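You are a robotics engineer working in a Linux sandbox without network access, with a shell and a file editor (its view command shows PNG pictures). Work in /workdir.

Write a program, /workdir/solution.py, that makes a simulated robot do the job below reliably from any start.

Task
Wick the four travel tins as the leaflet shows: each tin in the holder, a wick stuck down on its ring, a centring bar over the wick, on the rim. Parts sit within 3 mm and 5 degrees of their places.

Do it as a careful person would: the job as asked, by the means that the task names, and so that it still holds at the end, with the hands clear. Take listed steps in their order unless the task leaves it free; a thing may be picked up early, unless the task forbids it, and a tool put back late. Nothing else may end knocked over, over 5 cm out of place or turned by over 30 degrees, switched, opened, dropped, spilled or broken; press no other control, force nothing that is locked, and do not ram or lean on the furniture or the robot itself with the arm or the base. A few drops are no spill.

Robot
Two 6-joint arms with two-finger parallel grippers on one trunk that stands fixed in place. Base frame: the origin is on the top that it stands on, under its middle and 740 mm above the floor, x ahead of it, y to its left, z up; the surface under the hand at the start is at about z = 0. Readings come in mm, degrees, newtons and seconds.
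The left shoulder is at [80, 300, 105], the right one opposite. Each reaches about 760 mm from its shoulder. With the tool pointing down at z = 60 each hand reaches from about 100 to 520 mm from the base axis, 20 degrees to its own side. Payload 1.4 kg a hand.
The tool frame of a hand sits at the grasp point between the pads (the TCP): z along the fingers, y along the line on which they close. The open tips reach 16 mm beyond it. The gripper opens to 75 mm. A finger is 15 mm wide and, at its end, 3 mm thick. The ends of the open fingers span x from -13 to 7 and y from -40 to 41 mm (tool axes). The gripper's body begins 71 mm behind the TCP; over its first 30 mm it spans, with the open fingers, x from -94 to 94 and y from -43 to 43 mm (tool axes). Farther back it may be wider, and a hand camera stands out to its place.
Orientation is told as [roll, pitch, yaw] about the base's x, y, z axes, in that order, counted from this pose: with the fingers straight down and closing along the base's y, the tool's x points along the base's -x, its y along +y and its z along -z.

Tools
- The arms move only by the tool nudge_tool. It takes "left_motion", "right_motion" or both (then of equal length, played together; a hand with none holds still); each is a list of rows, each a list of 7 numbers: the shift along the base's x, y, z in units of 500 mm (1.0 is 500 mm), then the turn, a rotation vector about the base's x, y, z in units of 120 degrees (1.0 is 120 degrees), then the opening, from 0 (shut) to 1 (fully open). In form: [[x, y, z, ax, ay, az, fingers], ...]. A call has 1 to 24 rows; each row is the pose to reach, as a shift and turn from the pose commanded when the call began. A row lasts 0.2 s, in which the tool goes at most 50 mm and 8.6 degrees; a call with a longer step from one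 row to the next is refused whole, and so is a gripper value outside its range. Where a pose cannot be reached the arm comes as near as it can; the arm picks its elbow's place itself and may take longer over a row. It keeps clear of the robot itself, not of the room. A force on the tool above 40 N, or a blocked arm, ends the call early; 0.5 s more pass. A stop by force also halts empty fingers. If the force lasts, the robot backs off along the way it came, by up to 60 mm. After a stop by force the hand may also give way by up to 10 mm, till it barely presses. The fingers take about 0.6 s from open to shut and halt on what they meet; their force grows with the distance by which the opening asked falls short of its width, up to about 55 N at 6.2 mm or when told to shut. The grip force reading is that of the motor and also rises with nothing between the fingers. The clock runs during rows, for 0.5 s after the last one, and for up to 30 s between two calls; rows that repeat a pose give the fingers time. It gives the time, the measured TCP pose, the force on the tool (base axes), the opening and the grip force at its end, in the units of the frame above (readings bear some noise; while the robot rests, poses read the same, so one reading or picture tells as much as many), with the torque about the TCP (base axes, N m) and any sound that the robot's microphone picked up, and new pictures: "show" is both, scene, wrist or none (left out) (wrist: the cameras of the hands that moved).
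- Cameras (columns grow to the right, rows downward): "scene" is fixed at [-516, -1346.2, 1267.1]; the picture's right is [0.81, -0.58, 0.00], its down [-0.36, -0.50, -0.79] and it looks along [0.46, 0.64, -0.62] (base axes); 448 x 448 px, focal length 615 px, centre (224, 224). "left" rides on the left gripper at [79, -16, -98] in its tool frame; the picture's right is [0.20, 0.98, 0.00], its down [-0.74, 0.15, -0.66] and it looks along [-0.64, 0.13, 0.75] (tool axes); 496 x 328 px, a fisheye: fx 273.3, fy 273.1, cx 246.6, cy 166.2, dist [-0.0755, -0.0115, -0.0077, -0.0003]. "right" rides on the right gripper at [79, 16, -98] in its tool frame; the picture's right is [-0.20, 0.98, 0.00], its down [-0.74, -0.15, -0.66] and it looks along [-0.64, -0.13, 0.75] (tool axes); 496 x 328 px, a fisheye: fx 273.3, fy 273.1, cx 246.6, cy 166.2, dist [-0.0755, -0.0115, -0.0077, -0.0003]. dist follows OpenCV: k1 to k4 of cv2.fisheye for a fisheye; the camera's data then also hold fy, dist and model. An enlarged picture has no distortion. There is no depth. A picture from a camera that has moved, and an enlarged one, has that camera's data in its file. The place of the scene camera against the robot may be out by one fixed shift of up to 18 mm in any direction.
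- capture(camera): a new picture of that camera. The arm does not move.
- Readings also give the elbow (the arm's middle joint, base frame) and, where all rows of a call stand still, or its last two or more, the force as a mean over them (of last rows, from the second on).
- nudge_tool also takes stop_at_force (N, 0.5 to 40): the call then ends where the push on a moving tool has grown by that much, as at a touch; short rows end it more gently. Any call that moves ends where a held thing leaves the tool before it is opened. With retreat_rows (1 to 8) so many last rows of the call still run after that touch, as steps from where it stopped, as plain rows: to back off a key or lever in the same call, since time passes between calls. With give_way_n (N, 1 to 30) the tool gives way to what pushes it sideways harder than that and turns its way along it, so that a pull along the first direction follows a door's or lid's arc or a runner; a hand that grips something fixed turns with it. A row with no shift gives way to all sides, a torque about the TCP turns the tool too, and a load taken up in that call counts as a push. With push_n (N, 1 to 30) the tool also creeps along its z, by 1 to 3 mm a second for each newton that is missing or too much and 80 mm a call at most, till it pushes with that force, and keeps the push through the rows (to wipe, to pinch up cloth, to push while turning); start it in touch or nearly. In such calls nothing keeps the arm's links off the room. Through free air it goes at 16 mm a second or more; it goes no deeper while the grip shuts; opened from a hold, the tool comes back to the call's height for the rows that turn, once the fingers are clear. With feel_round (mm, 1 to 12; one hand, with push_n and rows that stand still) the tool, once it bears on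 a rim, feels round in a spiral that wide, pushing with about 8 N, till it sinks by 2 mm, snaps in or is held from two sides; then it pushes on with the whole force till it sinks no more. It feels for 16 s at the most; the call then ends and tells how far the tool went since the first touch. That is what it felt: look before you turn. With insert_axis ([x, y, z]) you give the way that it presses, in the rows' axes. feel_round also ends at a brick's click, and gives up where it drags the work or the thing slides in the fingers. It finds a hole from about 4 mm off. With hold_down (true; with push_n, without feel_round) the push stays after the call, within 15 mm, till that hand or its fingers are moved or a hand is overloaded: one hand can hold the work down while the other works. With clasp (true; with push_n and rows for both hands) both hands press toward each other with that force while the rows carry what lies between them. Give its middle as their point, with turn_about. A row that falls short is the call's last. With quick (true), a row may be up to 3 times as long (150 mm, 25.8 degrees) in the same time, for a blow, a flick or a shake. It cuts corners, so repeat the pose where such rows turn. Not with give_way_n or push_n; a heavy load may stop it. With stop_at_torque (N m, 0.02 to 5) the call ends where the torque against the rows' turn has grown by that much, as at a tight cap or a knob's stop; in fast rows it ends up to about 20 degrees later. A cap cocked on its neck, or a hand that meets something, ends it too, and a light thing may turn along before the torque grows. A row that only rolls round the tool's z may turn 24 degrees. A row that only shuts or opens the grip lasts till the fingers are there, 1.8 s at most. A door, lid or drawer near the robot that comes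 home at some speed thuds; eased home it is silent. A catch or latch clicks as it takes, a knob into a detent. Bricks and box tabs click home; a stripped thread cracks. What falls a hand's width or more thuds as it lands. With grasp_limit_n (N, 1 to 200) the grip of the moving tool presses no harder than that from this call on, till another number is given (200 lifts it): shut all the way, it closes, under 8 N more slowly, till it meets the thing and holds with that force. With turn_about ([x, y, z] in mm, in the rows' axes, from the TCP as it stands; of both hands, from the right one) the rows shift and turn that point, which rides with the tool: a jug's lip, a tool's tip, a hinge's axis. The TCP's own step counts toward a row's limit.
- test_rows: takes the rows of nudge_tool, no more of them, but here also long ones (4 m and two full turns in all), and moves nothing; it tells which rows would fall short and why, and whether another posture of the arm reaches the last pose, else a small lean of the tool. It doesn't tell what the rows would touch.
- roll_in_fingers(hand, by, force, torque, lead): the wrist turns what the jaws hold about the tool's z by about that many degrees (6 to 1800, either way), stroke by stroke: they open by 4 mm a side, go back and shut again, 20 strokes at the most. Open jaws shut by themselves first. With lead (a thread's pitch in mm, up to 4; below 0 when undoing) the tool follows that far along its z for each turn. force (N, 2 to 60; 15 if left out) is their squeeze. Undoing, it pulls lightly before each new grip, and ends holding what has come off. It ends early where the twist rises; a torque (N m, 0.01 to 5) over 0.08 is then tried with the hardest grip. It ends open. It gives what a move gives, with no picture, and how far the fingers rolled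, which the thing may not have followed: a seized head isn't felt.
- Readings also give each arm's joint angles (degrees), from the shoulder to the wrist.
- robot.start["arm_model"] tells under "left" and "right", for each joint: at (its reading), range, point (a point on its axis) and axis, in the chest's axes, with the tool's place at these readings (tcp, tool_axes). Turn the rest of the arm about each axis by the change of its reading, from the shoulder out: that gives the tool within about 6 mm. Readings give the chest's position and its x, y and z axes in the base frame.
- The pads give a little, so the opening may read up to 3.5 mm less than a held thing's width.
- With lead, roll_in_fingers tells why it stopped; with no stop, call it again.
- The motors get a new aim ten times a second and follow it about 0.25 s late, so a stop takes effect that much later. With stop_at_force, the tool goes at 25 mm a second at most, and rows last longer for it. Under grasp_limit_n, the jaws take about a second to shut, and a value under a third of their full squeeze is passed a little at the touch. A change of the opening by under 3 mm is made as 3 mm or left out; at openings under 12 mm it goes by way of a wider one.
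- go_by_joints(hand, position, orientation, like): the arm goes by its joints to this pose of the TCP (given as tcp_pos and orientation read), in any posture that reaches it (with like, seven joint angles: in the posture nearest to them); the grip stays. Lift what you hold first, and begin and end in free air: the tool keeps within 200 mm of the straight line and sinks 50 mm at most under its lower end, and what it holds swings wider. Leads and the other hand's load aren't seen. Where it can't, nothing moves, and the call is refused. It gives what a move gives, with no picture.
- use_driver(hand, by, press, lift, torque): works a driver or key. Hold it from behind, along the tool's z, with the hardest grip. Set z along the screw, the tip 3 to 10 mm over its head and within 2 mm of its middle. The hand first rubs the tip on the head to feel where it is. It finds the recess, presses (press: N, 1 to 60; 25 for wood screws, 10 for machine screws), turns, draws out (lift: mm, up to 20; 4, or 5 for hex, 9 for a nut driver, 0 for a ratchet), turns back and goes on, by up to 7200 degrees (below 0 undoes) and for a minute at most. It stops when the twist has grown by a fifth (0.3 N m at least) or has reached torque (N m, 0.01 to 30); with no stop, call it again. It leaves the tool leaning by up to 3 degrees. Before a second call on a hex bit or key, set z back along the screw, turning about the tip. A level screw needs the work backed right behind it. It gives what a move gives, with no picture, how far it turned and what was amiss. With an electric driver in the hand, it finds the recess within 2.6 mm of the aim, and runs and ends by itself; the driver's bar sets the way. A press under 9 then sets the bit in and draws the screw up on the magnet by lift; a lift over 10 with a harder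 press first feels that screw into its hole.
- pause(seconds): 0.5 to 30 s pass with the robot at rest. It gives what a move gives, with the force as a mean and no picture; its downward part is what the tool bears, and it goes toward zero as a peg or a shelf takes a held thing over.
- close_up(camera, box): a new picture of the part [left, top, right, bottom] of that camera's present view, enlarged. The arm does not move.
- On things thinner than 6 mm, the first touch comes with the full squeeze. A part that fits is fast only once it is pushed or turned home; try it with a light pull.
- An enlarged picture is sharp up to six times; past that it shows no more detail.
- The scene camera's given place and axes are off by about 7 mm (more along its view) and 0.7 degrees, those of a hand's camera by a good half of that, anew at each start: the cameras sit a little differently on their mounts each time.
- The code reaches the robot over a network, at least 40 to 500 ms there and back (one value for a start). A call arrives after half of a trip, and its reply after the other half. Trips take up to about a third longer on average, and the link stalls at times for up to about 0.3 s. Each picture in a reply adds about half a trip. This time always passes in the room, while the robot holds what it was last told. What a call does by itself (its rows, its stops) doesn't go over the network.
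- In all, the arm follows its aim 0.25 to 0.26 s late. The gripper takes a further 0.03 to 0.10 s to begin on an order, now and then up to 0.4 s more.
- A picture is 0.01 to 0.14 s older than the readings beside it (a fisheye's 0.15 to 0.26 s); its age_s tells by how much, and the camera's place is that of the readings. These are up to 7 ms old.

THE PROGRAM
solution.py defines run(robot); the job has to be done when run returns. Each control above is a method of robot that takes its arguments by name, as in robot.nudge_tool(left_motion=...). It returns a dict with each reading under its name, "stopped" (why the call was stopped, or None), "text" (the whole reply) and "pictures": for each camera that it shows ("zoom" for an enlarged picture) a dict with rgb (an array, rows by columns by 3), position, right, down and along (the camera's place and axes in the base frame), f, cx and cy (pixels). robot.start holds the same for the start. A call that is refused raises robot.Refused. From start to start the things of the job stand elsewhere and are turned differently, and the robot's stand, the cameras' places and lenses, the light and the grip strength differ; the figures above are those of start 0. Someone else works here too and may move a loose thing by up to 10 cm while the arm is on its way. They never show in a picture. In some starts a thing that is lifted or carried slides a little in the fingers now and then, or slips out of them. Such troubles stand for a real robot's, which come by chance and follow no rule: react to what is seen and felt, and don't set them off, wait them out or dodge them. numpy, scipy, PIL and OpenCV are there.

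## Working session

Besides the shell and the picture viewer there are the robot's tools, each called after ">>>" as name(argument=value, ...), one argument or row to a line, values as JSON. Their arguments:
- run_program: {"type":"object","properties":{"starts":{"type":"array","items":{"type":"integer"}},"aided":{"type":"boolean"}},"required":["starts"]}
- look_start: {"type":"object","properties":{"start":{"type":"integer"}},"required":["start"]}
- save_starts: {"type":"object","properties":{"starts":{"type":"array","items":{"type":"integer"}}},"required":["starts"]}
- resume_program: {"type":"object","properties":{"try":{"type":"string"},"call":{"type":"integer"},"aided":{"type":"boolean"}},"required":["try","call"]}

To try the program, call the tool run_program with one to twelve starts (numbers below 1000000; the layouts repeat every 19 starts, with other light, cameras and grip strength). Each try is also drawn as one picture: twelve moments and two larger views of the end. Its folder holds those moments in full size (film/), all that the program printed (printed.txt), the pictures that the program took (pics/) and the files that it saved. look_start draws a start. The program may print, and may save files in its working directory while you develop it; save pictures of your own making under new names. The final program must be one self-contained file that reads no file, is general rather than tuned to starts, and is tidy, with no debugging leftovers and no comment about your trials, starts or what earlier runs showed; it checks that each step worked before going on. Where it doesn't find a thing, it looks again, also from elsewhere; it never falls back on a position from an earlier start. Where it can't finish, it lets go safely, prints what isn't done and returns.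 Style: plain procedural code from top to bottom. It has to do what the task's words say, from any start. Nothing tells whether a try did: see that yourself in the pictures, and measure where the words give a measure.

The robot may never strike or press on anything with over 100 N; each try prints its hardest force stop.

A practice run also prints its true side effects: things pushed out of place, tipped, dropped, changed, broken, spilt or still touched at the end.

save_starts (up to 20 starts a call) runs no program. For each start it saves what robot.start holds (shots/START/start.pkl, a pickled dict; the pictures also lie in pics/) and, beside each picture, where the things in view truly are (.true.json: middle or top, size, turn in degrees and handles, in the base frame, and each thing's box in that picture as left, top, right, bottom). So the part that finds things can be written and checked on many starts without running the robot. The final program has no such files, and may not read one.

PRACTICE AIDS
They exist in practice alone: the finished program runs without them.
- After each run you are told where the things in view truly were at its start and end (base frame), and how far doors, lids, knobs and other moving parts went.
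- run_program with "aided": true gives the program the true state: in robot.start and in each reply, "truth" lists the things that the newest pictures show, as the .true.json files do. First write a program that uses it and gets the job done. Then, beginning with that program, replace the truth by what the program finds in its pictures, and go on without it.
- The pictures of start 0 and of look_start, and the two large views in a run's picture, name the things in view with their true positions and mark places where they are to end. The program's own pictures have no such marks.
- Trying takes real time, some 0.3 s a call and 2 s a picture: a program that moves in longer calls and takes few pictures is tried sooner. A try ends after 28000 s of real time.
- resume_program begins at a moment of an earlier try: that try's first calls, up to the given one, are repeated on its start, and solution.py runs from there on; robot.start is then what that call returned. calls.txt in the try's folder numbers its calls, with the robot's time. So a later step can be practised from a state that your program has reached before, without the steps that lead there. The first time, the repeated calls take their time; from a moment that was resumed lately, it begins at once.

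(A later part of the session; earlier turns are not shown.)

```bash
cd /workdir/dev; ls; wc -l p*.py; cat build.sh build_final.sh build_audit.sh; cat sub.py
```

```text
Tscene4.npy
an.py
an2.py
an3.py
an4.py
an5.py
an6.py
audit.py
build.sh
build_audit.sh
build_cyc.sh
build_final.sh
build_hook.sh
c1.py
c10.py
c11.py
c12.py
c13.py
c14.py
c15.py
c16.py
c17.py
c18.py
c19.py
c2.py
c20.py
c21.py
c22.py
c23.py
c24.py
c25.py
c3.py
c4.py
c5.py
c6.py
c7.py
c8.py
c9.py
cal.pkl
chk159.png
chk_027_start154.png
chk_027_start159.png
comp_10_left.npy
comp_10_right.npy
comp_1_left.npy
comp_1_right.npy
comp_4_left.npy
comp_4_right.npy
cyc.py
dbg.py
e1.py
e2.py
e3.py
ed.py
explib.py
f1.py
f10.py
f11.py
f12.py
f13.py
f2.py
f3.py
f4.py
f5.py
f6.py
f7.py
f8.py
f9.py
far.py
g0.py
g1.py
g2.py
geo.py
hook.py
hook_data.py
hook_knock.py
kin.py
kinpart.py
m.png
m1.py
m2.py
m3.py
m4.py
m5.py
m6.py
m7.py
m8.py
m9.py
mont.py
off.py
old
p1_base.py
p2_edges.py
p3_find.py
p4_measure.py
p4_tumbled.py
p5_plan.py
p6_steps.py
r1.py
r2.py
rec.sh
show.py
su.py
sub.py
tr.py
truth.py
unused.py
v1
v2
v3
v4
v5
v6
v7
v8a
v8pre
var1.py
var2.py
var3.py
var4.py
var5.py
var6.py
var7.py
var8.py
var9.py
w1.py
w2.py
x0.py
x1.py
x2.py
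   422 p1_base.py
   219 p2_edges.py
   116 p3_find.py
   121 p4_measure.py
   214 p4_tumbled.py
   325 p5_plan.py
   631 p6_steps.py
  2048 total
cd /workdir/dev; cat p[0-9]_*.py dbg.py > ../solution.py; python3 -c "import ast;ast.parse(open('../solution.py').read())"; python3 -m pyflakes ../solution.py 2>/dev/null | grep -v redefinition
cd /workdir/dev; cat p[0-9]_*.py | grep -v '^ *note(' > ../solution.py; python3 -c "import ast;ast.parse(open('../solution.py').read())"; python3 -m pyflakes ../solution.py
cd /workdir/dev; cat p[0-9]_*.py dbg.py audit.py $1 > ../solution.py; python3 -c "import ast;ast.parse(open('../solution.py').read())"
def sub(f,*pairs):
    s=open(f).read()
    for a,b in zip(pairs[::2],pairs[1::2]):
        assert s.count(a)==1,(f,a,s.count(a)); s=s.replace(a,b)
    open(f,'w').write(s)
def between(f,a,b,new):
    s=open(f).read(); i=s.index(a); j=s.index(b,i+1) if b else len(s); open(f,'w').write(s[:i]+new+s[j:])
```

```bash
cd /workdir/dev; cat p6_steps.py | head -420
```

```text
# ---------------------------------------------------------------- looking over the table

# Poses about an arm's base: distance, angle towards the other arm, height, turn of the tool and its tilt.
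OUTLOOKS = [(230, -45, 170, 85, 0), (200, -70, 170, 0, 2), (200, -35, 170, 0, 2), (200, 0, 170, 0, 2), (200, 30, 170, 0, 2),
            (210, 55, 170, 15, 2), (230, 45, 170, -85, 0), *((330, angle, 210, 0, 18) for angle in (60, 35, 10, -15, -40, -65))]
DRAWN_BACK, PARKED = (240, -20, 180, 0, 5), (240, -60, 180, 0, 5)
MOST_FAILURES = 10
FIRM_SQUEEZE, LIGHT_SQUEEZE = 30, 8


def about_base(hand, distance, angle, height, turned, tilt):
    side = 1 if hand == "right" else -1
    return tool_pose(base_of(hand) + turn([0, 0, side * angle]) @ [distance, 0, height], side * (angle + turned), tilt)


def park(hand):
    if not ARMS[hand]["parked"]:
        travel(hand, about_base(hand, *PARKED))
        ARMS[hand]["parked"] = True


def survey():
    """Look over the whole table with both hands, learn the arms' errors from the holder, and find the parts."""
    views = {hand: [] for hand in HANDS}
    for hand in HANDS:
        move(hand, about_base(hand, *DRAWN_BACK))
    for hand in HANDS:
        set_fingers(hand, 75)
        for outlook in [*OUTLOOKS, PARKED]:
            swing(hand, posture(hand, about_base(hand, *outlook))[0][0])
            if outlook != PARKED:
                views[hand].append(look(hand))
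        ARMS[hand]["parked"] = True
        find_fingertips(hand, views[hand])
        calibrate(hand)
        learn_table_colour(hand, views[hand])
    every = views["left"] + views["right"]
    for view in every:
        update_camera(view)
    holders = spot_holder(every)
    if not holders:
        raise Setback("the holder was not found")
    WORLD["holder"] = holders[0][1] @ frame(rotation=turn([0, 0, -90]))
    points = apply(WORLD["holder"], np.vstack([edge[0] for edge in holder_edges()]))

    def shown(view):
        places = project(view, points)
        visible = in_picture(view, places) & (sample(colour_classes(view)[..., SEEN], places) > 0)
        return (visible * 300 / np.linalg.norm(points - view["camera"][:3, 3], axis=1)).sum()

    for view in sorted(every, key=shown, reverse=True):
        if shown(view) > 30:
            sight_holder(view)
    if not all(ARMS[hand]["views"] for hand in HANDS):
        raise Setback("the holder's edges were not made out")
    for view in every:
        update_camera(view)
    plates = spot_plate(every)
    if not plates:
        raise Setback("the wicks' plate was not found")
    WORLD["plate"] = plates[0][1]
    for kind in KINDS:
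        take_stock(kind, every)
    map_clutter(every)


def ground(places):
    """The height of what a loose thing stands on at each place."""
    blocks = np.array(blocks_of([]))
    return np.maximum(0, np.where(distances(places * [1, 1, 0], blocks) <= 0, blocks[:, -1], 0).max(-1))


def loose(kind):
    return [thing for thing in WORLD["things"] if thing["kind"] == kind and thing["pocket"] is None]


def new_thing(kind, pose):
    level = ground(pose[:3, 3])
    return {"kind": kind, "pose": upright(pose, level), "level": level, "pocket": None,
            "astray": False, "fallen": False, "stuck": False, "failures": 0, "mendings": 0}


def in_stock(kind):
    return sum(thing["kind"] == kind for thing in WORLD["things"])


def take_stock(kind, views):
    """Note the upright things of a kind that the views show and that are not yet known."""
    for _, pose in KINDS[kind]["spot"](views):
        if in_stock(kind) < 4 and all(np.linalg.norm((thing["pose"] - pose)[:2, 3]) > 30 for thing in others() if thing["kind"] == kind):
            WORLD["things"].append(new_thing(kind, pose))


def look_from(hand, outlooks, body=None):
    """Pictures from these poses, enlarged ones if a body of points is given."""
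    park(HANDS[hand == "left"])
    set_fingers(hand, 75)
    views = []
    for outlook in outlooks:
        try:
            travel(hand, outlook)
        except Setback as setback:
            print(f"Leaving out a view: {setback}.")
            continue
        views.append(look(hand) if body is None else look_closer(hand, body))
    if len(views) < 2:
        raise Setback("a place cannot be seen from enough sides")
    return views


def examine(thing, guess):
    """Look closely from all sides for a thing that seems to lie so. Notes it and tells so, if it is there."""
    kind = thing["kind"]
    middle = apply(guess, middle_of(kind))
    views = look_from(*outlooks_round(middle), middle + cylinder(50, -20, 20))
    pose, score = find_lying(views, kind, middle, 30)
    if kind == "tin":
        pose = max(pose, pose @ frame([0, 0, TIN_HEIGHT], turn([180, 0, 0])), key=lambda pose: openness(views, pose))
    lean, pitch = np.degrees([np.arccos(min(pose[2, 2], 1)), np.arcsin(abs(pose[2, 0]))])
    note("examined", kind, score, pose[:3, 3], lean, pitch, dict(kind=kind, pose=pose, count=len(views)))
    if score < 50:
        return False
    thing.update(pose=pose, stuck=False, fallen=lean > 18 or (pitch if kind == "bar" else lean) > 6)
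    if not thing["fallen"]:
        floor = ground(pose[:3, 3])
        thing["level"] = floor if abs(pose[2, 3] - floor) < 5 else pose[2, 3]
        for index in waiting(kind):
            miss = apply(inverse(seat(kind, index)), pose[:3, 3])
            if np.hypot(*miss[:2]) < (23 if kind == "wick" else 5) and abs(miss[2]) < 5:
                thing.update(pocket=index, level=KINDS[kind]["seat"], off=np.inf)
        thing["pose"] = upright(pose, thing["level"])
    WORLD["things"].append(thing)
    return True


def search_table(kind):
    """Look all over the table for the missing things of a kind."""
    views = [view for hand in HANDS for view in look_from(hand, [about_base(hand, *outlook) for outlook in OUTLOOKS])]
    take_stock(kind, views)
    if in_stock(kind) < 4:
        sightings = []
        for place in np.array(list(product((130, 390), range(-650, 651, 260), [0]))):
            nearest = sorted(views, key=lambda view: np.linalg.norm(on_level(view, [view["cx"], 0.6 * view["cy"]], 0) - place))
            sightings.append(find_lying(nearest[:4], kind, place, 150))
        for pose, score in sorted(sightings, key=lambda sighting: -sighting[1])[:3]:
            if in_stock(kind) < 4 and score > 20:
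                examine(new_thing(kind, pose), pose)


# ---------------------------------------------------------------- taking and putting down

def size_up(hand, thing):
    """Measure a thing that stands in front of the hand, and learn from its height. Tells whether it is there."""
    guess = upright(thing["pose"], thing["level"])
    for _ in range(2):
        view = look_closer(hand, np.vstack(bodies_of(dict(thing, pose=guess))), 16)
        pose, share = measure(view, thing["kind"], guess, (5, 5, 3.5, 0.6, 0.6, 6))
        note("size_up", share, difference(pose, guess))
        if share < 0.55:
            return False
        if np.linalg.norm(pose[:3, 3] - guess[:3, 3]) < 7:
            break
        middle = np.vstack(bodies_of(dict(thing, pose=pose))).mean(0)
        levelled = seen_at(view["camera"][:3, 3], middle[None], middle[2] - pose[2, 3] + thing["level"])[0]
        guess = upright(shifted(pose, levelled - middle), thing["level"])
    seen = inverse(view["camera"]) @ pose
    learn_from(view, np.array([0, 0, guess[2, 3] - pose[2, 3], 0, 0, 0]), np.diag([1e5, 1e5, 3, 1e5, 1e5, 1e5]))
    thing["pose"] = view["camera"] @ seen
    return True


def close_on(hand, thing):
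    """Shut the fingers on a thing, which they draw to their middle."""
    set_fingers(hand, 0, grasp_limit_n=FIRM_SQUEEZE)
    if not grips(hand, thing):
        raise Setback(f"the fingers missed the {thing['kind']}")
    grip = inverse(true_pose(hand)) @ thing["pose"]
    thing["grip"] = grip if thing["fallen"] else nudged(grip, np.array([0, -grip[1, 3], 0, -np.degrees(grip[1, 2]), 0, 0]))
    thing.update(pocket=None, stuck=False)
    ARMS[hand]["held"] = thing


def approach(hand, opening, tool):
    """Bring the open hand near to a pose for taking a thing, with the other hand out of the way."""
    park(HANDS[hand == "left"])
    set_fingers(hand, opening)
    travel(hand, backed_off(tool))


def take(hand, thing, turned, tilt):
    """Bring the fingers round a thing, measuring it on the way, and shut them."""
    kind = thing["kind"]
    ARMS[hand]["tried"][kind].append(grip_pose(kind, thing["pose"], turned, tilt))
    approach(hand, KINDS[kind]["opening"], ARMS[hand]["tried"][kind][-1])
    there = size_up(hand, thing)
    for _ in range(2):
        goal = grip_pose(kind, thing["pose"], turned, tilt)
        if not there or posture(hand, np.array([goal, backed_off(goal, 40)]))[1].min() < 0:
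            break
        settle(hand, backed_off(goal, 40), 3)
        move(hand, goal, stop_at_force=14)
        there = size_up(hand, thing)
        goal = grip_pose(kind, thing["pose"], turned, tilt)
        if there and np.linalg.norm(goal[:3, 3] - true_pose(hand)[:3, 3]) < 9:
            settle(hand, goal, 1.5)
            close_on(hand, thing)
            return
        move(hand, backed_off(true_pose(hand), 45))
    raise Setback(f"the {kind} is not where it was")


def lift(hand):
    tool = true_pose(hand)
    follow(hand, [reading_for(hand, pose) for pose in (shifted(tool, [0, 0, 10]), backed_off(tool, 30), backed_off(tool))])


def measure_held(view, thing):
    """Find how the thing sits in the fingers by now."""
    tool = view["camera"] @ inverse(ARMS[view["hand"]]["mount"])
    for sizes in ((1.5, 0.7, 2, 0.8, 1, 6), (5, 1, 6, 2, 10, 14)):
        pose, share = measure(view, thing["kind"], tool @ thing["grip"], sizes, pivot=tool)
        note("held", share, difference(inverse(tool) @ pose, thing["grip"]))
        if share > 0.55:
            thing["pose"], thing["grip"] = pose, inverse(tool) @ pose
            return
    raise Setback(f"the {thing['kind']} is not seen in the fingers as it was taken")


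def measure_tin(view, index, bodies):
    """The pose of the tin in a pocket, lined up with the holder, or None if it is not there."""
    guess = seat("tin", index)
    pose, share = measure(view, "tin", guess, (2.5, 2.5, 1.5, 0.5, 0.5, 0.1), bodies)
    note("tin", share, difference(pose, guess))
    return frame(pose[:3, 3], guess[:3, :3]) if share > 0.45 else None


def aim(hand, place, index, gap):
    """Bring the held thing to a gap above its place, as the hand's camera shows both. Gives the place as seen."""
    thing = ARMS[hand]["held"]
    kind = thing["kind"]
    for _ in range(3):
        points = np.vstack(bodies_of(thing))
        if index is not None and kind == "tin":
            holder = sight_holder(look(hand))
            note("holder", None if holder is None else difference(holder, WORLD["holder"]))
            place = place if holder is None else frame(seat(kind, index, holder)[:3, 3], place[:3, :3])
        elif index is not None:
            points = np.vstack([points, *bodies_of(in_pocket(index)["tin"])])
        view = look_closer(hand, points)
        measure_held(view, thing)
        if index is not None and kind != "tin":
            tin = measure_tin(view, index, bodies_of(thing))
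            if tin is not None:
                place = frame(apply(tin, [0, 0, KINDS[kind]["seat"] - POCKET_FLOOR]), place[:3, :3])
            elif gap == KINDS[kind]["gaps"][0]:
                in_pocket(index)["tin"].update(pocket=None, astray=True)
                raise Setback(f"no tin is seen under the {kind}")
        if KINDS[kind]["period"] < 180:
            place = upright(frame(place[:3, 3], thing["pose"][:3, :3]), place[2, 3])
        goal = shifted(place, [0, 0, gap]) @ inverse(thing["grip"])
        miss = difference(shifted(place, [0, 0, gap]), thing["pose"])
        note("aim", gap, miss, dict(kind=kind, pose=thing["pose"], place=place, camera=view["camera"]))
        settle(hand, goal, 2)
        if np.linalg.norm(miss) < 6:
            break
    return place


def lower(hand, place, gaps, force):
    """Ease the held thing down through these gaps, then on till it bears. Gives how far above the place it ends."""
    thing = ARMS[hand]["held"]
    for gap in gaps:
        move(hand, shifted(place, [0, 0, gap]) @ inverse(thing["grip"]))
    note("crept", difference(thing["pose"], place))
    for beyond in (4, 6, 8):
        reply = move(hand, shifted(place, [0, 0, -beyond]) @ inverse(thing["grip"]), stop_at_force=force)
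        height = thing["pose"][2, 3] - place[2, 3]
        note("lower", bool(reply["stopped"]), difference(thing["pose"], place), reply[hand + "_wrist_force"])
        if (reply["stopped"] or reply[hand + "_wrist_force"][2] > 5) and (height < 3.5 or beyond > 4):
            break
    return height


def let_go(hand):
    thing, ARMS[hand]["held"] = ARMS[hand]["held"], None
    set_fingers(hand, KINDS[thing["kind"]]["opening"])
    move(hand, backed_off(true_pose(hand)))


def stick_down(hand):
    """Press the held wick's tab on with a light grip and let it go. Tells whether the force showed that it bore."""
    for depths in ((1, 2, 3, 4, 5, 5.5, 5.5), (1, 2, 2), (1, 2, 2), (1, 2, 2)):
        reply = play(hand, [shifted(read_pose(hand), [0, 0, -depth]) for depth in depths], grasp_limit_n=LIGHT_SQUEEZE)
        note("stick", reply[hand + "_wrist_force"][2])
        if bore := reply[hand + "_wrist_force"][2] > 9:
            break
    # The fingers open while they still press, for a tab peels off if its wick is held while the arm eases.
    ARMS[hand].update(held=None, opening=KINDS["wick"]["opening"] / 75)
    play(hand, [read_pose(hand)] * 3, shut_rows=1)
    move(hand, backed_off(true_pose(hand)))
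    return bore


def note_seated(thing, pose, place, index):
    """Note a thing at this pose in a pocket, and what share of the tolerance it is off its place."""
    miss = apply(inverse(place), pose[:3, 3])
    lean = np.degrees(np.arccos(min(1, pose[:3, 2] @ place[:3, 2])))
    twist = wrap(bearing(pose[:, 0]) - bearing(place[:, 0]), 180) if thing["kind"] == "bar" else 0
    off = max(np.hypot(*miss[:2]) / 3, abs(miss[2]) / 5, lean / 5, abs(twist) / 5)
    note("sits", 1.0, miss, lean, twist, thing["kind"], dict(kind=thing["kind"], pose=pose, place=place, camera=true_pose(WORLD["hand"]) @ ARMS[WORLD["hand"]]["mount"]))
    thing.update(pose=pose, place=place, off=off, pocket=index, level=KINDS[thing["kind"]]["seat"])


def inspect(hand, thing, index):
    """Look whether a thing is in a pocket in front of the hand. If so, note it there."""
    kind = thing["kind"]
    place = seat(kind, index)
    if kind == "tin":
        holder = sight_holder(look(hand))
        place = place if holder is None else seat(kind, index, holder)
    near = np.linalg.norm(thing["pose"][:3, 3] - place[:3, 3]) < 8
    thing["pose"] = upright(thing["pose"] if near else place, place[2, 3])
    view = look_closer(hand, np.vstack([*bodies_of(thing), apply(seat("tin", index), KINDS["tin"]["bodies"][0])]))
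    if kind != "tin":
        tin = measure_tin(view, index, bodies_of(thing))
        place = place if tin is None else shifted(tin, [0, 0, KINDS[kind]["seat"] - POCKET_FLOOR])
    for doubt, angle in [(2, 0), (4, 0), *((2, angle) for angle in range(20, KINDS[kind]["period"], 20))]:
        guess = upright(thing["pose"], place[2, 3]) @ frame(rotation=turn([0, 0, angle]))
        pose, share = measure(view, kind, guess, (doubt, doubt, 1.5 if kind == "tin" else 0.3, 2, 2, 6))
        note("share", kind, share)
        if share > 0.55:
            note_seated(thing, pose, place, index)
            if kind == "bar" and not is_threaded(view, pose):
                in_pocket(index)["wick"].update(pocket=None, astray=True)
            return True
    thing["pocket"] = None
    return False


def inspect_under_bar(hand, wick, index):
    """Measure a pocket's bar, and from its hole on the wick that passes through it."""
    bar = in_pocket(index)["bar"]
    bar["astray"] = not inspect(hand, bar, index)
    if bar["astray"] or wick["astray"]:
        raise Setback("a wick and its bar are not seen in their place")
    guess = upright(frame(bar["pose"][:3, 3], wick["pose"][:3, :3]), bar["place"][2, 3] + KINDS["wick"]["seat"] - KINDS["bar"]["seat"])
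    view = look_closer(hand, np.vstack(bodies_of(dict(wick, pose=guess))))
    pose, share = measure(view, "wick", guess, (0.5, 0.5, 0.3, 1.3, 1.3, 0.1), pivot=frame(apply(bar["pose"], [0, 0, 0.7 * BAR_HEIGHT])))
    note("share", "under", share)
    note_seated(wick, pose if share > 0.4 else guess, frame([*bar["place"][:2, 3], guess[2, 3]], guess[:3, :3]), index)


def bring_over(hand, index):
    """Carry the held thing to its pocket, and line it up high above its place."""
    thing = ARMS[hand]["held"]
    high = KINDS[thing["kind"]]["gaps"][0]
    place = best_putting(hand, seat(thing["kind"], index), index, high)
    travel(hand, shifted(place, [0, 0, high]) @ inverse(thing["grip"]))
    return aim(hand, place, index, high)


def put_in(hand, place, index):
    """Put the held thing in its place in a pocket, from above it."""
    thing = ARMS[hand]["held"]
    kind = thing["kind"]
    _, low, entry = KINDS[kind]["gaps"]
    if kind == "bar":
        in_pocket(index)["wick"].update(stuck=False, mendings=0)
    for _ in range(4):
        move(hand, shifted(place, [0, 0, low]) @ inverse(thing["grip"]), stop_at_force=8)
        place = aim(hand, place, index, low)
        if lower(hand, place, range(low - 2, entry - 1, -2), 8) < 4 or kind == "wick":
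            if kind == "wick":
                thing["stuck"] = stick_down(hand)
            else:
                let_go(hand)
            if not inspect(hand, thing, index):
                raise Setback(f"the {kind} is not seen in its place")
            return
    if kind == "bar":
        in_pocket(index)["wick"]["astray"] = True
    raise Setback(f"the {kind} does not go into its place")


def put_down(hand, pose):
    """Set the held thing down at a pose outside the pockets."""
    thing = ARMS[hand]["held"]
    place = best_putting(hand, pose, None, 50)
    travel(hand, shifted(place, [0, 0, 50]) @ inverse(thing["grip"]))
    lower(hand, aim(hand, place, None, 12), [], 5)
    thing["level"] = pose[2, 3]
    let_go(hand)


def transfer(hand, thing, turned, tilt, pose, index):
    """Take a thing and put it in a pocket, or without one at a pose on the table."""
    inside = thing["pocket"] is not None
    thing["astray"] = True
    take(hand, thing, turned, tilt)
    if not inside:
        lift(hand)
    if index is None:
        put_down(hand, pose)
    else:
        put_in(hand, best_putting(hand, pose, index, 0) if inside else bring_over(hand, index), index)
    thing["astray"] = False


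def reach_above_bar(hand, wick, turned, tilt, rise):
    """Bring the fingers round a wick that passes through a bar, by some rise above their lowest place on it."""
    def goal():
        return shifted(grip_pose("wick", wick["pose"], turned, tilt), [*(0.8 * WICK_LENGTH + rise) * wick["pose"][:2, 2], rise])

    settle(hand, backed_off(goal(), 30), 3)
    move(hand, goal(), stop_at_force=14)
    inspect_under_bar(hand, wick, wick["pocket"])
    settle(hand, goal(), 1)
```

```bash
cd /workdir/dev; cat p6_steps.py | sed -n 420,640p
```

```text
def nip(hand, wick):
    """Shut the fingers lightly on a wick, anew if the grip stays as hard as its first touch on so thin a thing."""
    wick["stuck"] = False
    for _ in range(3):
        set_fingers(hand, KINDS["wick"]["opening"])
        set_fingers(hand, 0, grasp_limit_n=LIGHT_SQUEEZE)
        note("nip", WORLD["now"][hand + "_finger_force"], WORLD["now"][hand + "_opening"])
        if WORLD["now"][hand + "_finger_force"] < LIGHT_SQUEEZE + 6:
            break
    if not grips(hand, wick):
        raise Setback("the fingers missed the wick")


def press_home(hand, wick, turned, tilt, index):
    """Press a wick down under its bar, having first shifted it to the ring's middle if it stands off."""
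    ARMS[hand]["tried"]["wick"].append(grip_pose("wick", wick["pose"], turned, tilt))
    approach(hand, KINDS["wick"]["opening"], ARMS[hand]["tried"]["wick"][-1])
    inspect_under_bar(hand, wick, index)
    for _ in range(2):
        if is_off(wick):
            note("SHIFT")
            reach_above_bar(hand, wick, turned, tilt, 0)
            close_on(hand, wick)
            wick["pocket"] = index
            lower(hand, wick["place"], (4, 4, 2), 5)
            let_go(hand)
            inspect_under_bar(hand, wick, index)
    reach_above_bar(hand, wick, turned, tilt, 16)
    nip(hand, wick)
    wick["stuck"] = stick_down(hand)
    inspect_under_bar(hand, wick, index)


def set_down(hand):
    """Let the held thing go on bare table, a wick from just above it so that it does not stick."""
    tool = best_release(hand)
    note("release", tool[:3, 3], (tool @ ARMS[hand]["held"]["grip"])[:3, 2].round(2).tolist(), tool[2, :3].round(2).tolist())
    travel(hand, shifted(tool, [0, 0, 50]))
    settle(hand, shifted(tool, [0, 0, 14]), 2)
    move(hand, shifted(tool, [0, 0, 7 if ARMS[hand]["held"]["kind"] == "wick" else 1]), stop_at_force=6)
    let_go(hand)


def stand_up(thing, hand, opening, tool):
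    """Take a fallen thing and set it down nearer to upright."""
    kind = thing["kind"]
    thing["astray"] = True
    ARMS[hand]["tried"][kind].append(tool)
    approach(hand, opening, tool)
    settle(hand, backed_off(tool, 40), 3)
    shift = level_shift(look_closer(hand, np.vstack(bodies_of(thing)), 16), thing)
    thing["pose"], tool = shifted(thing["pose"], shift), shifted(tool, shift)
    settle(hand, backed_off(tool, 25), 1.5)
    if not move(hand, shifted(tool, [0, 0, -1]), stop_at_force=10)["stopped"]:
        settle(hand, shifted(tool, [0, 0, -1]), 2)
    note("reached", difference(true_pose(hand), tool))
    if np.linalg.norm((true_pose(hand) - tool)[:3, 3]) > 8:
        move(hand, backed_off(true_pose(hand), 40))
        raise Setback(f"the fingers do not get round the {kind}")
    close_on(hand, thing)
    outward = unit(apply(tool, [0, 0, 10]) - apply(thing["pose"], middle_of(kind))) * (thing["pose"][2, 2] > 0.3)
    for step in (15 * unit(outward + [0, 0, 1.5]), [0, 0, 45]):
        move(hand, shifted(true_pose(hand), step), 15)
    set_down(hand)


# ---------------------------------------------------------------- the job

def free_hands():
    """Set down what is held, and draw the fingers back from the work."""
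    for hand in HANDS:
        thing = ARMS[hand]["held"]
        if thing and bar_over(thing["kind"], thing["pose"]):
            let_go(hand)
        elif thing:
            kind = thing["kind"]
            rise = KINDS[kind]["seat"] + KINDS[kind]["gaps"][0] - thing["pose"][2, 3]
            move(hand, shifted(true_pose(hand), [0, 0, max(rise, 0)]))
            set_down(hand)
        elif ARMS[hand]["opening"] == 0:
            set_fingers(hand, min(75, WORLD["now"][hand + "_opening"] + 30))
            move(hand, backed_off(true_pose(hand), 30))


def waiting(kind):
    """The pockets whose turn it is for this kind of thing."""
    before = list(KINDS)[:list(KINDS).index(kind)]
    return [index for index in range(4) if kind not in in_pocket(index) and all(each in in_pocket(index) for each in before)]


def find_again(thing):
    """Look for a thing that went astray or may have been hit, first in a pocket that it was over, then round about."""
    kind, place = thing["kind"], thing["pose"][:3, 3]
    thing.update(pocket=None, astray=False, fallen=False, failures=thing["failures"] + 1)
    WORLD["things"] = others(thing)
    for index in (index for index in waiting(kind) if np.linalg.norm((pocket(index) - place)[:2]) < 45):
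        if plan := plan_mending(dict(thing, pose=seat(kind, index), pocket=index)):
            hand, _, turned, tilt, pose, _ = plan
            approach(hand, KINDS[kind]["opening"], grip_pose(kind, pose, turned, tilt))
            if inspect(hand, thing, index) and thing["off"] < 2:
                WORLD["things"].append(thing)
                return
    thing["pocket"] = None
    examine(thing, find_lying(look_from(*outlooks_round(place)), kind, place, 150)[0])


def is_off(thing):
    """Whether a thing in a pocket is far enough off its place to be worth taking again."""
    return thing["off"] > (0.6 if thing["kind"] != "tin" and thing["mendings"] < 2 else 0.8)


def needs_mending(thing):
    return thing["pocket"] is not None and thing["mendings"] < 4 and (is_off(thing) or (thing["kind"] == "wick" and not thing["stuck"]))


def next_mending(things):
    for thing in filter(needs_mending, things):
        thing["mendings"] += 1
        if plan := plan_mending(thing):
            return plan
    return None


def next_plan(kind):
    if plan := next_mending(thing for thing in WORLD["things"] if thing["kind"] == kind and not bar_over(kind, thing["pose"])):
        return plan
    things = [thing for thing in loose(kind) if not thing["fallen"] and thing["failures"] < MOST_FAILURES]
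    return plan_transfer(kind, things, waiting(kind)) if waiting(kind) and things else None


def next_step(searches):
    """Do what comes next in the leaflet's order, or look for its parts. Tells whether there was anything to do."""
    free_hands()
    for things in map(in_pocket, range(4)):
        if "bar" in things and "wick" not in things and (plan := plan_mending(things["bar"])):
            things["bar"]["astray"] = True
            take(*plan[:4])
            return True
    for thing in sorted(WORLD["things"], key=lambda thing: thing["pocket"] is None):
        if thing["astray"]:
            find_again(thing)
    for kind in KINDS:
        for thing in (thing for thing in loose(kind) if thing["fallen"] and thing["failures"] < MOST_FAILURES):
            plan = plan_righting(thing)
            note("RIGHT", kind, plan and (*plan[:2], plan[2][:3, 3], plan[2][2, :3].round(2).tolist(), apply(inverse(thing["pose"]) @ plan[2], [0, 0, 10])))
            if plan:
                stand_up(thing, *plan)
                return True
        plan = next_plan(kind)
        if plan:
            note("PLAN", kind, plan[0], plan[1]["pose"][:2, 3], *plan[2:4], plan[4][:2, 3], plan[5])
            transfer(*plan)
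            return True
        if waiting(kind) and in_stock(kind) < 4 and searches[kind] < 2:
            searches[kind] += 1
            search_table(kind)
            return True
    # Threading a bar can rock a tab loose, so at last each wick is pressed home once more.
    if plan := next_mending(thing for thing in WORLD["things"] if thing["kind"] == "wick" and bar_over("wick", thing["pose"])):
        note("PLAN", "press", plan[0], plan[1]["pose"][:2, 3], *plan[2:4], plan[4][:2, 3], plan[5])
        press_home(*plan[:4], plan[5])
    return bool(plan)


def withdraw():
    """Let go of whatever is held, and take the hands away."""
    for _ in range(3):
        try:
            free_hands()
            for hand in HANDS:
                park(hand)
            return
        except Setback as setback:
            print(f"Trying again: {setback}.")


def report():
    faults = []
    for index in range(4):
        things = in_pocket(index)
        faults += [f"pocket {index + 1} has no {kind}" for kind in KINDS if kind not in things]
        faults += [f"the {kind} in pocket {index + 1} may be off its place" for kind in things if things[kind]["off"] > 1]
        if "wick" in things and not things["wick"]["stuck"]:
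            faults.append(f"the wick in pocket {index + 1} may not be stuck down")
    print("Not done: " + "; ".join(faults) + "." if faults else "All four tins are wicked.")


def run(robot):
    WORLD.update(robot=robot, now=robot.start, things=[], plate=frame([0, 0, -1000]))
    for hand in HANDS:
        set_up_arm(hand)
    for _ in range(3):
        try:
            survey()
            break
        except Setback as setback:
            print(f"Trying again: {setback}.")
    else:
        print("Not done: the work place was not made out, and nothing was moved.")
        return
    note("STOCK", [len(loose(kind)) for kind in KINDS])
    searches = dict.fromkeys(KINDS, 0)
    for _ in range(70):
        try:
            if not next_step(searches):
                break
        except Setback as setback:
            print(f"Trying again: {setback}.")
    withdraw()
    report()
```

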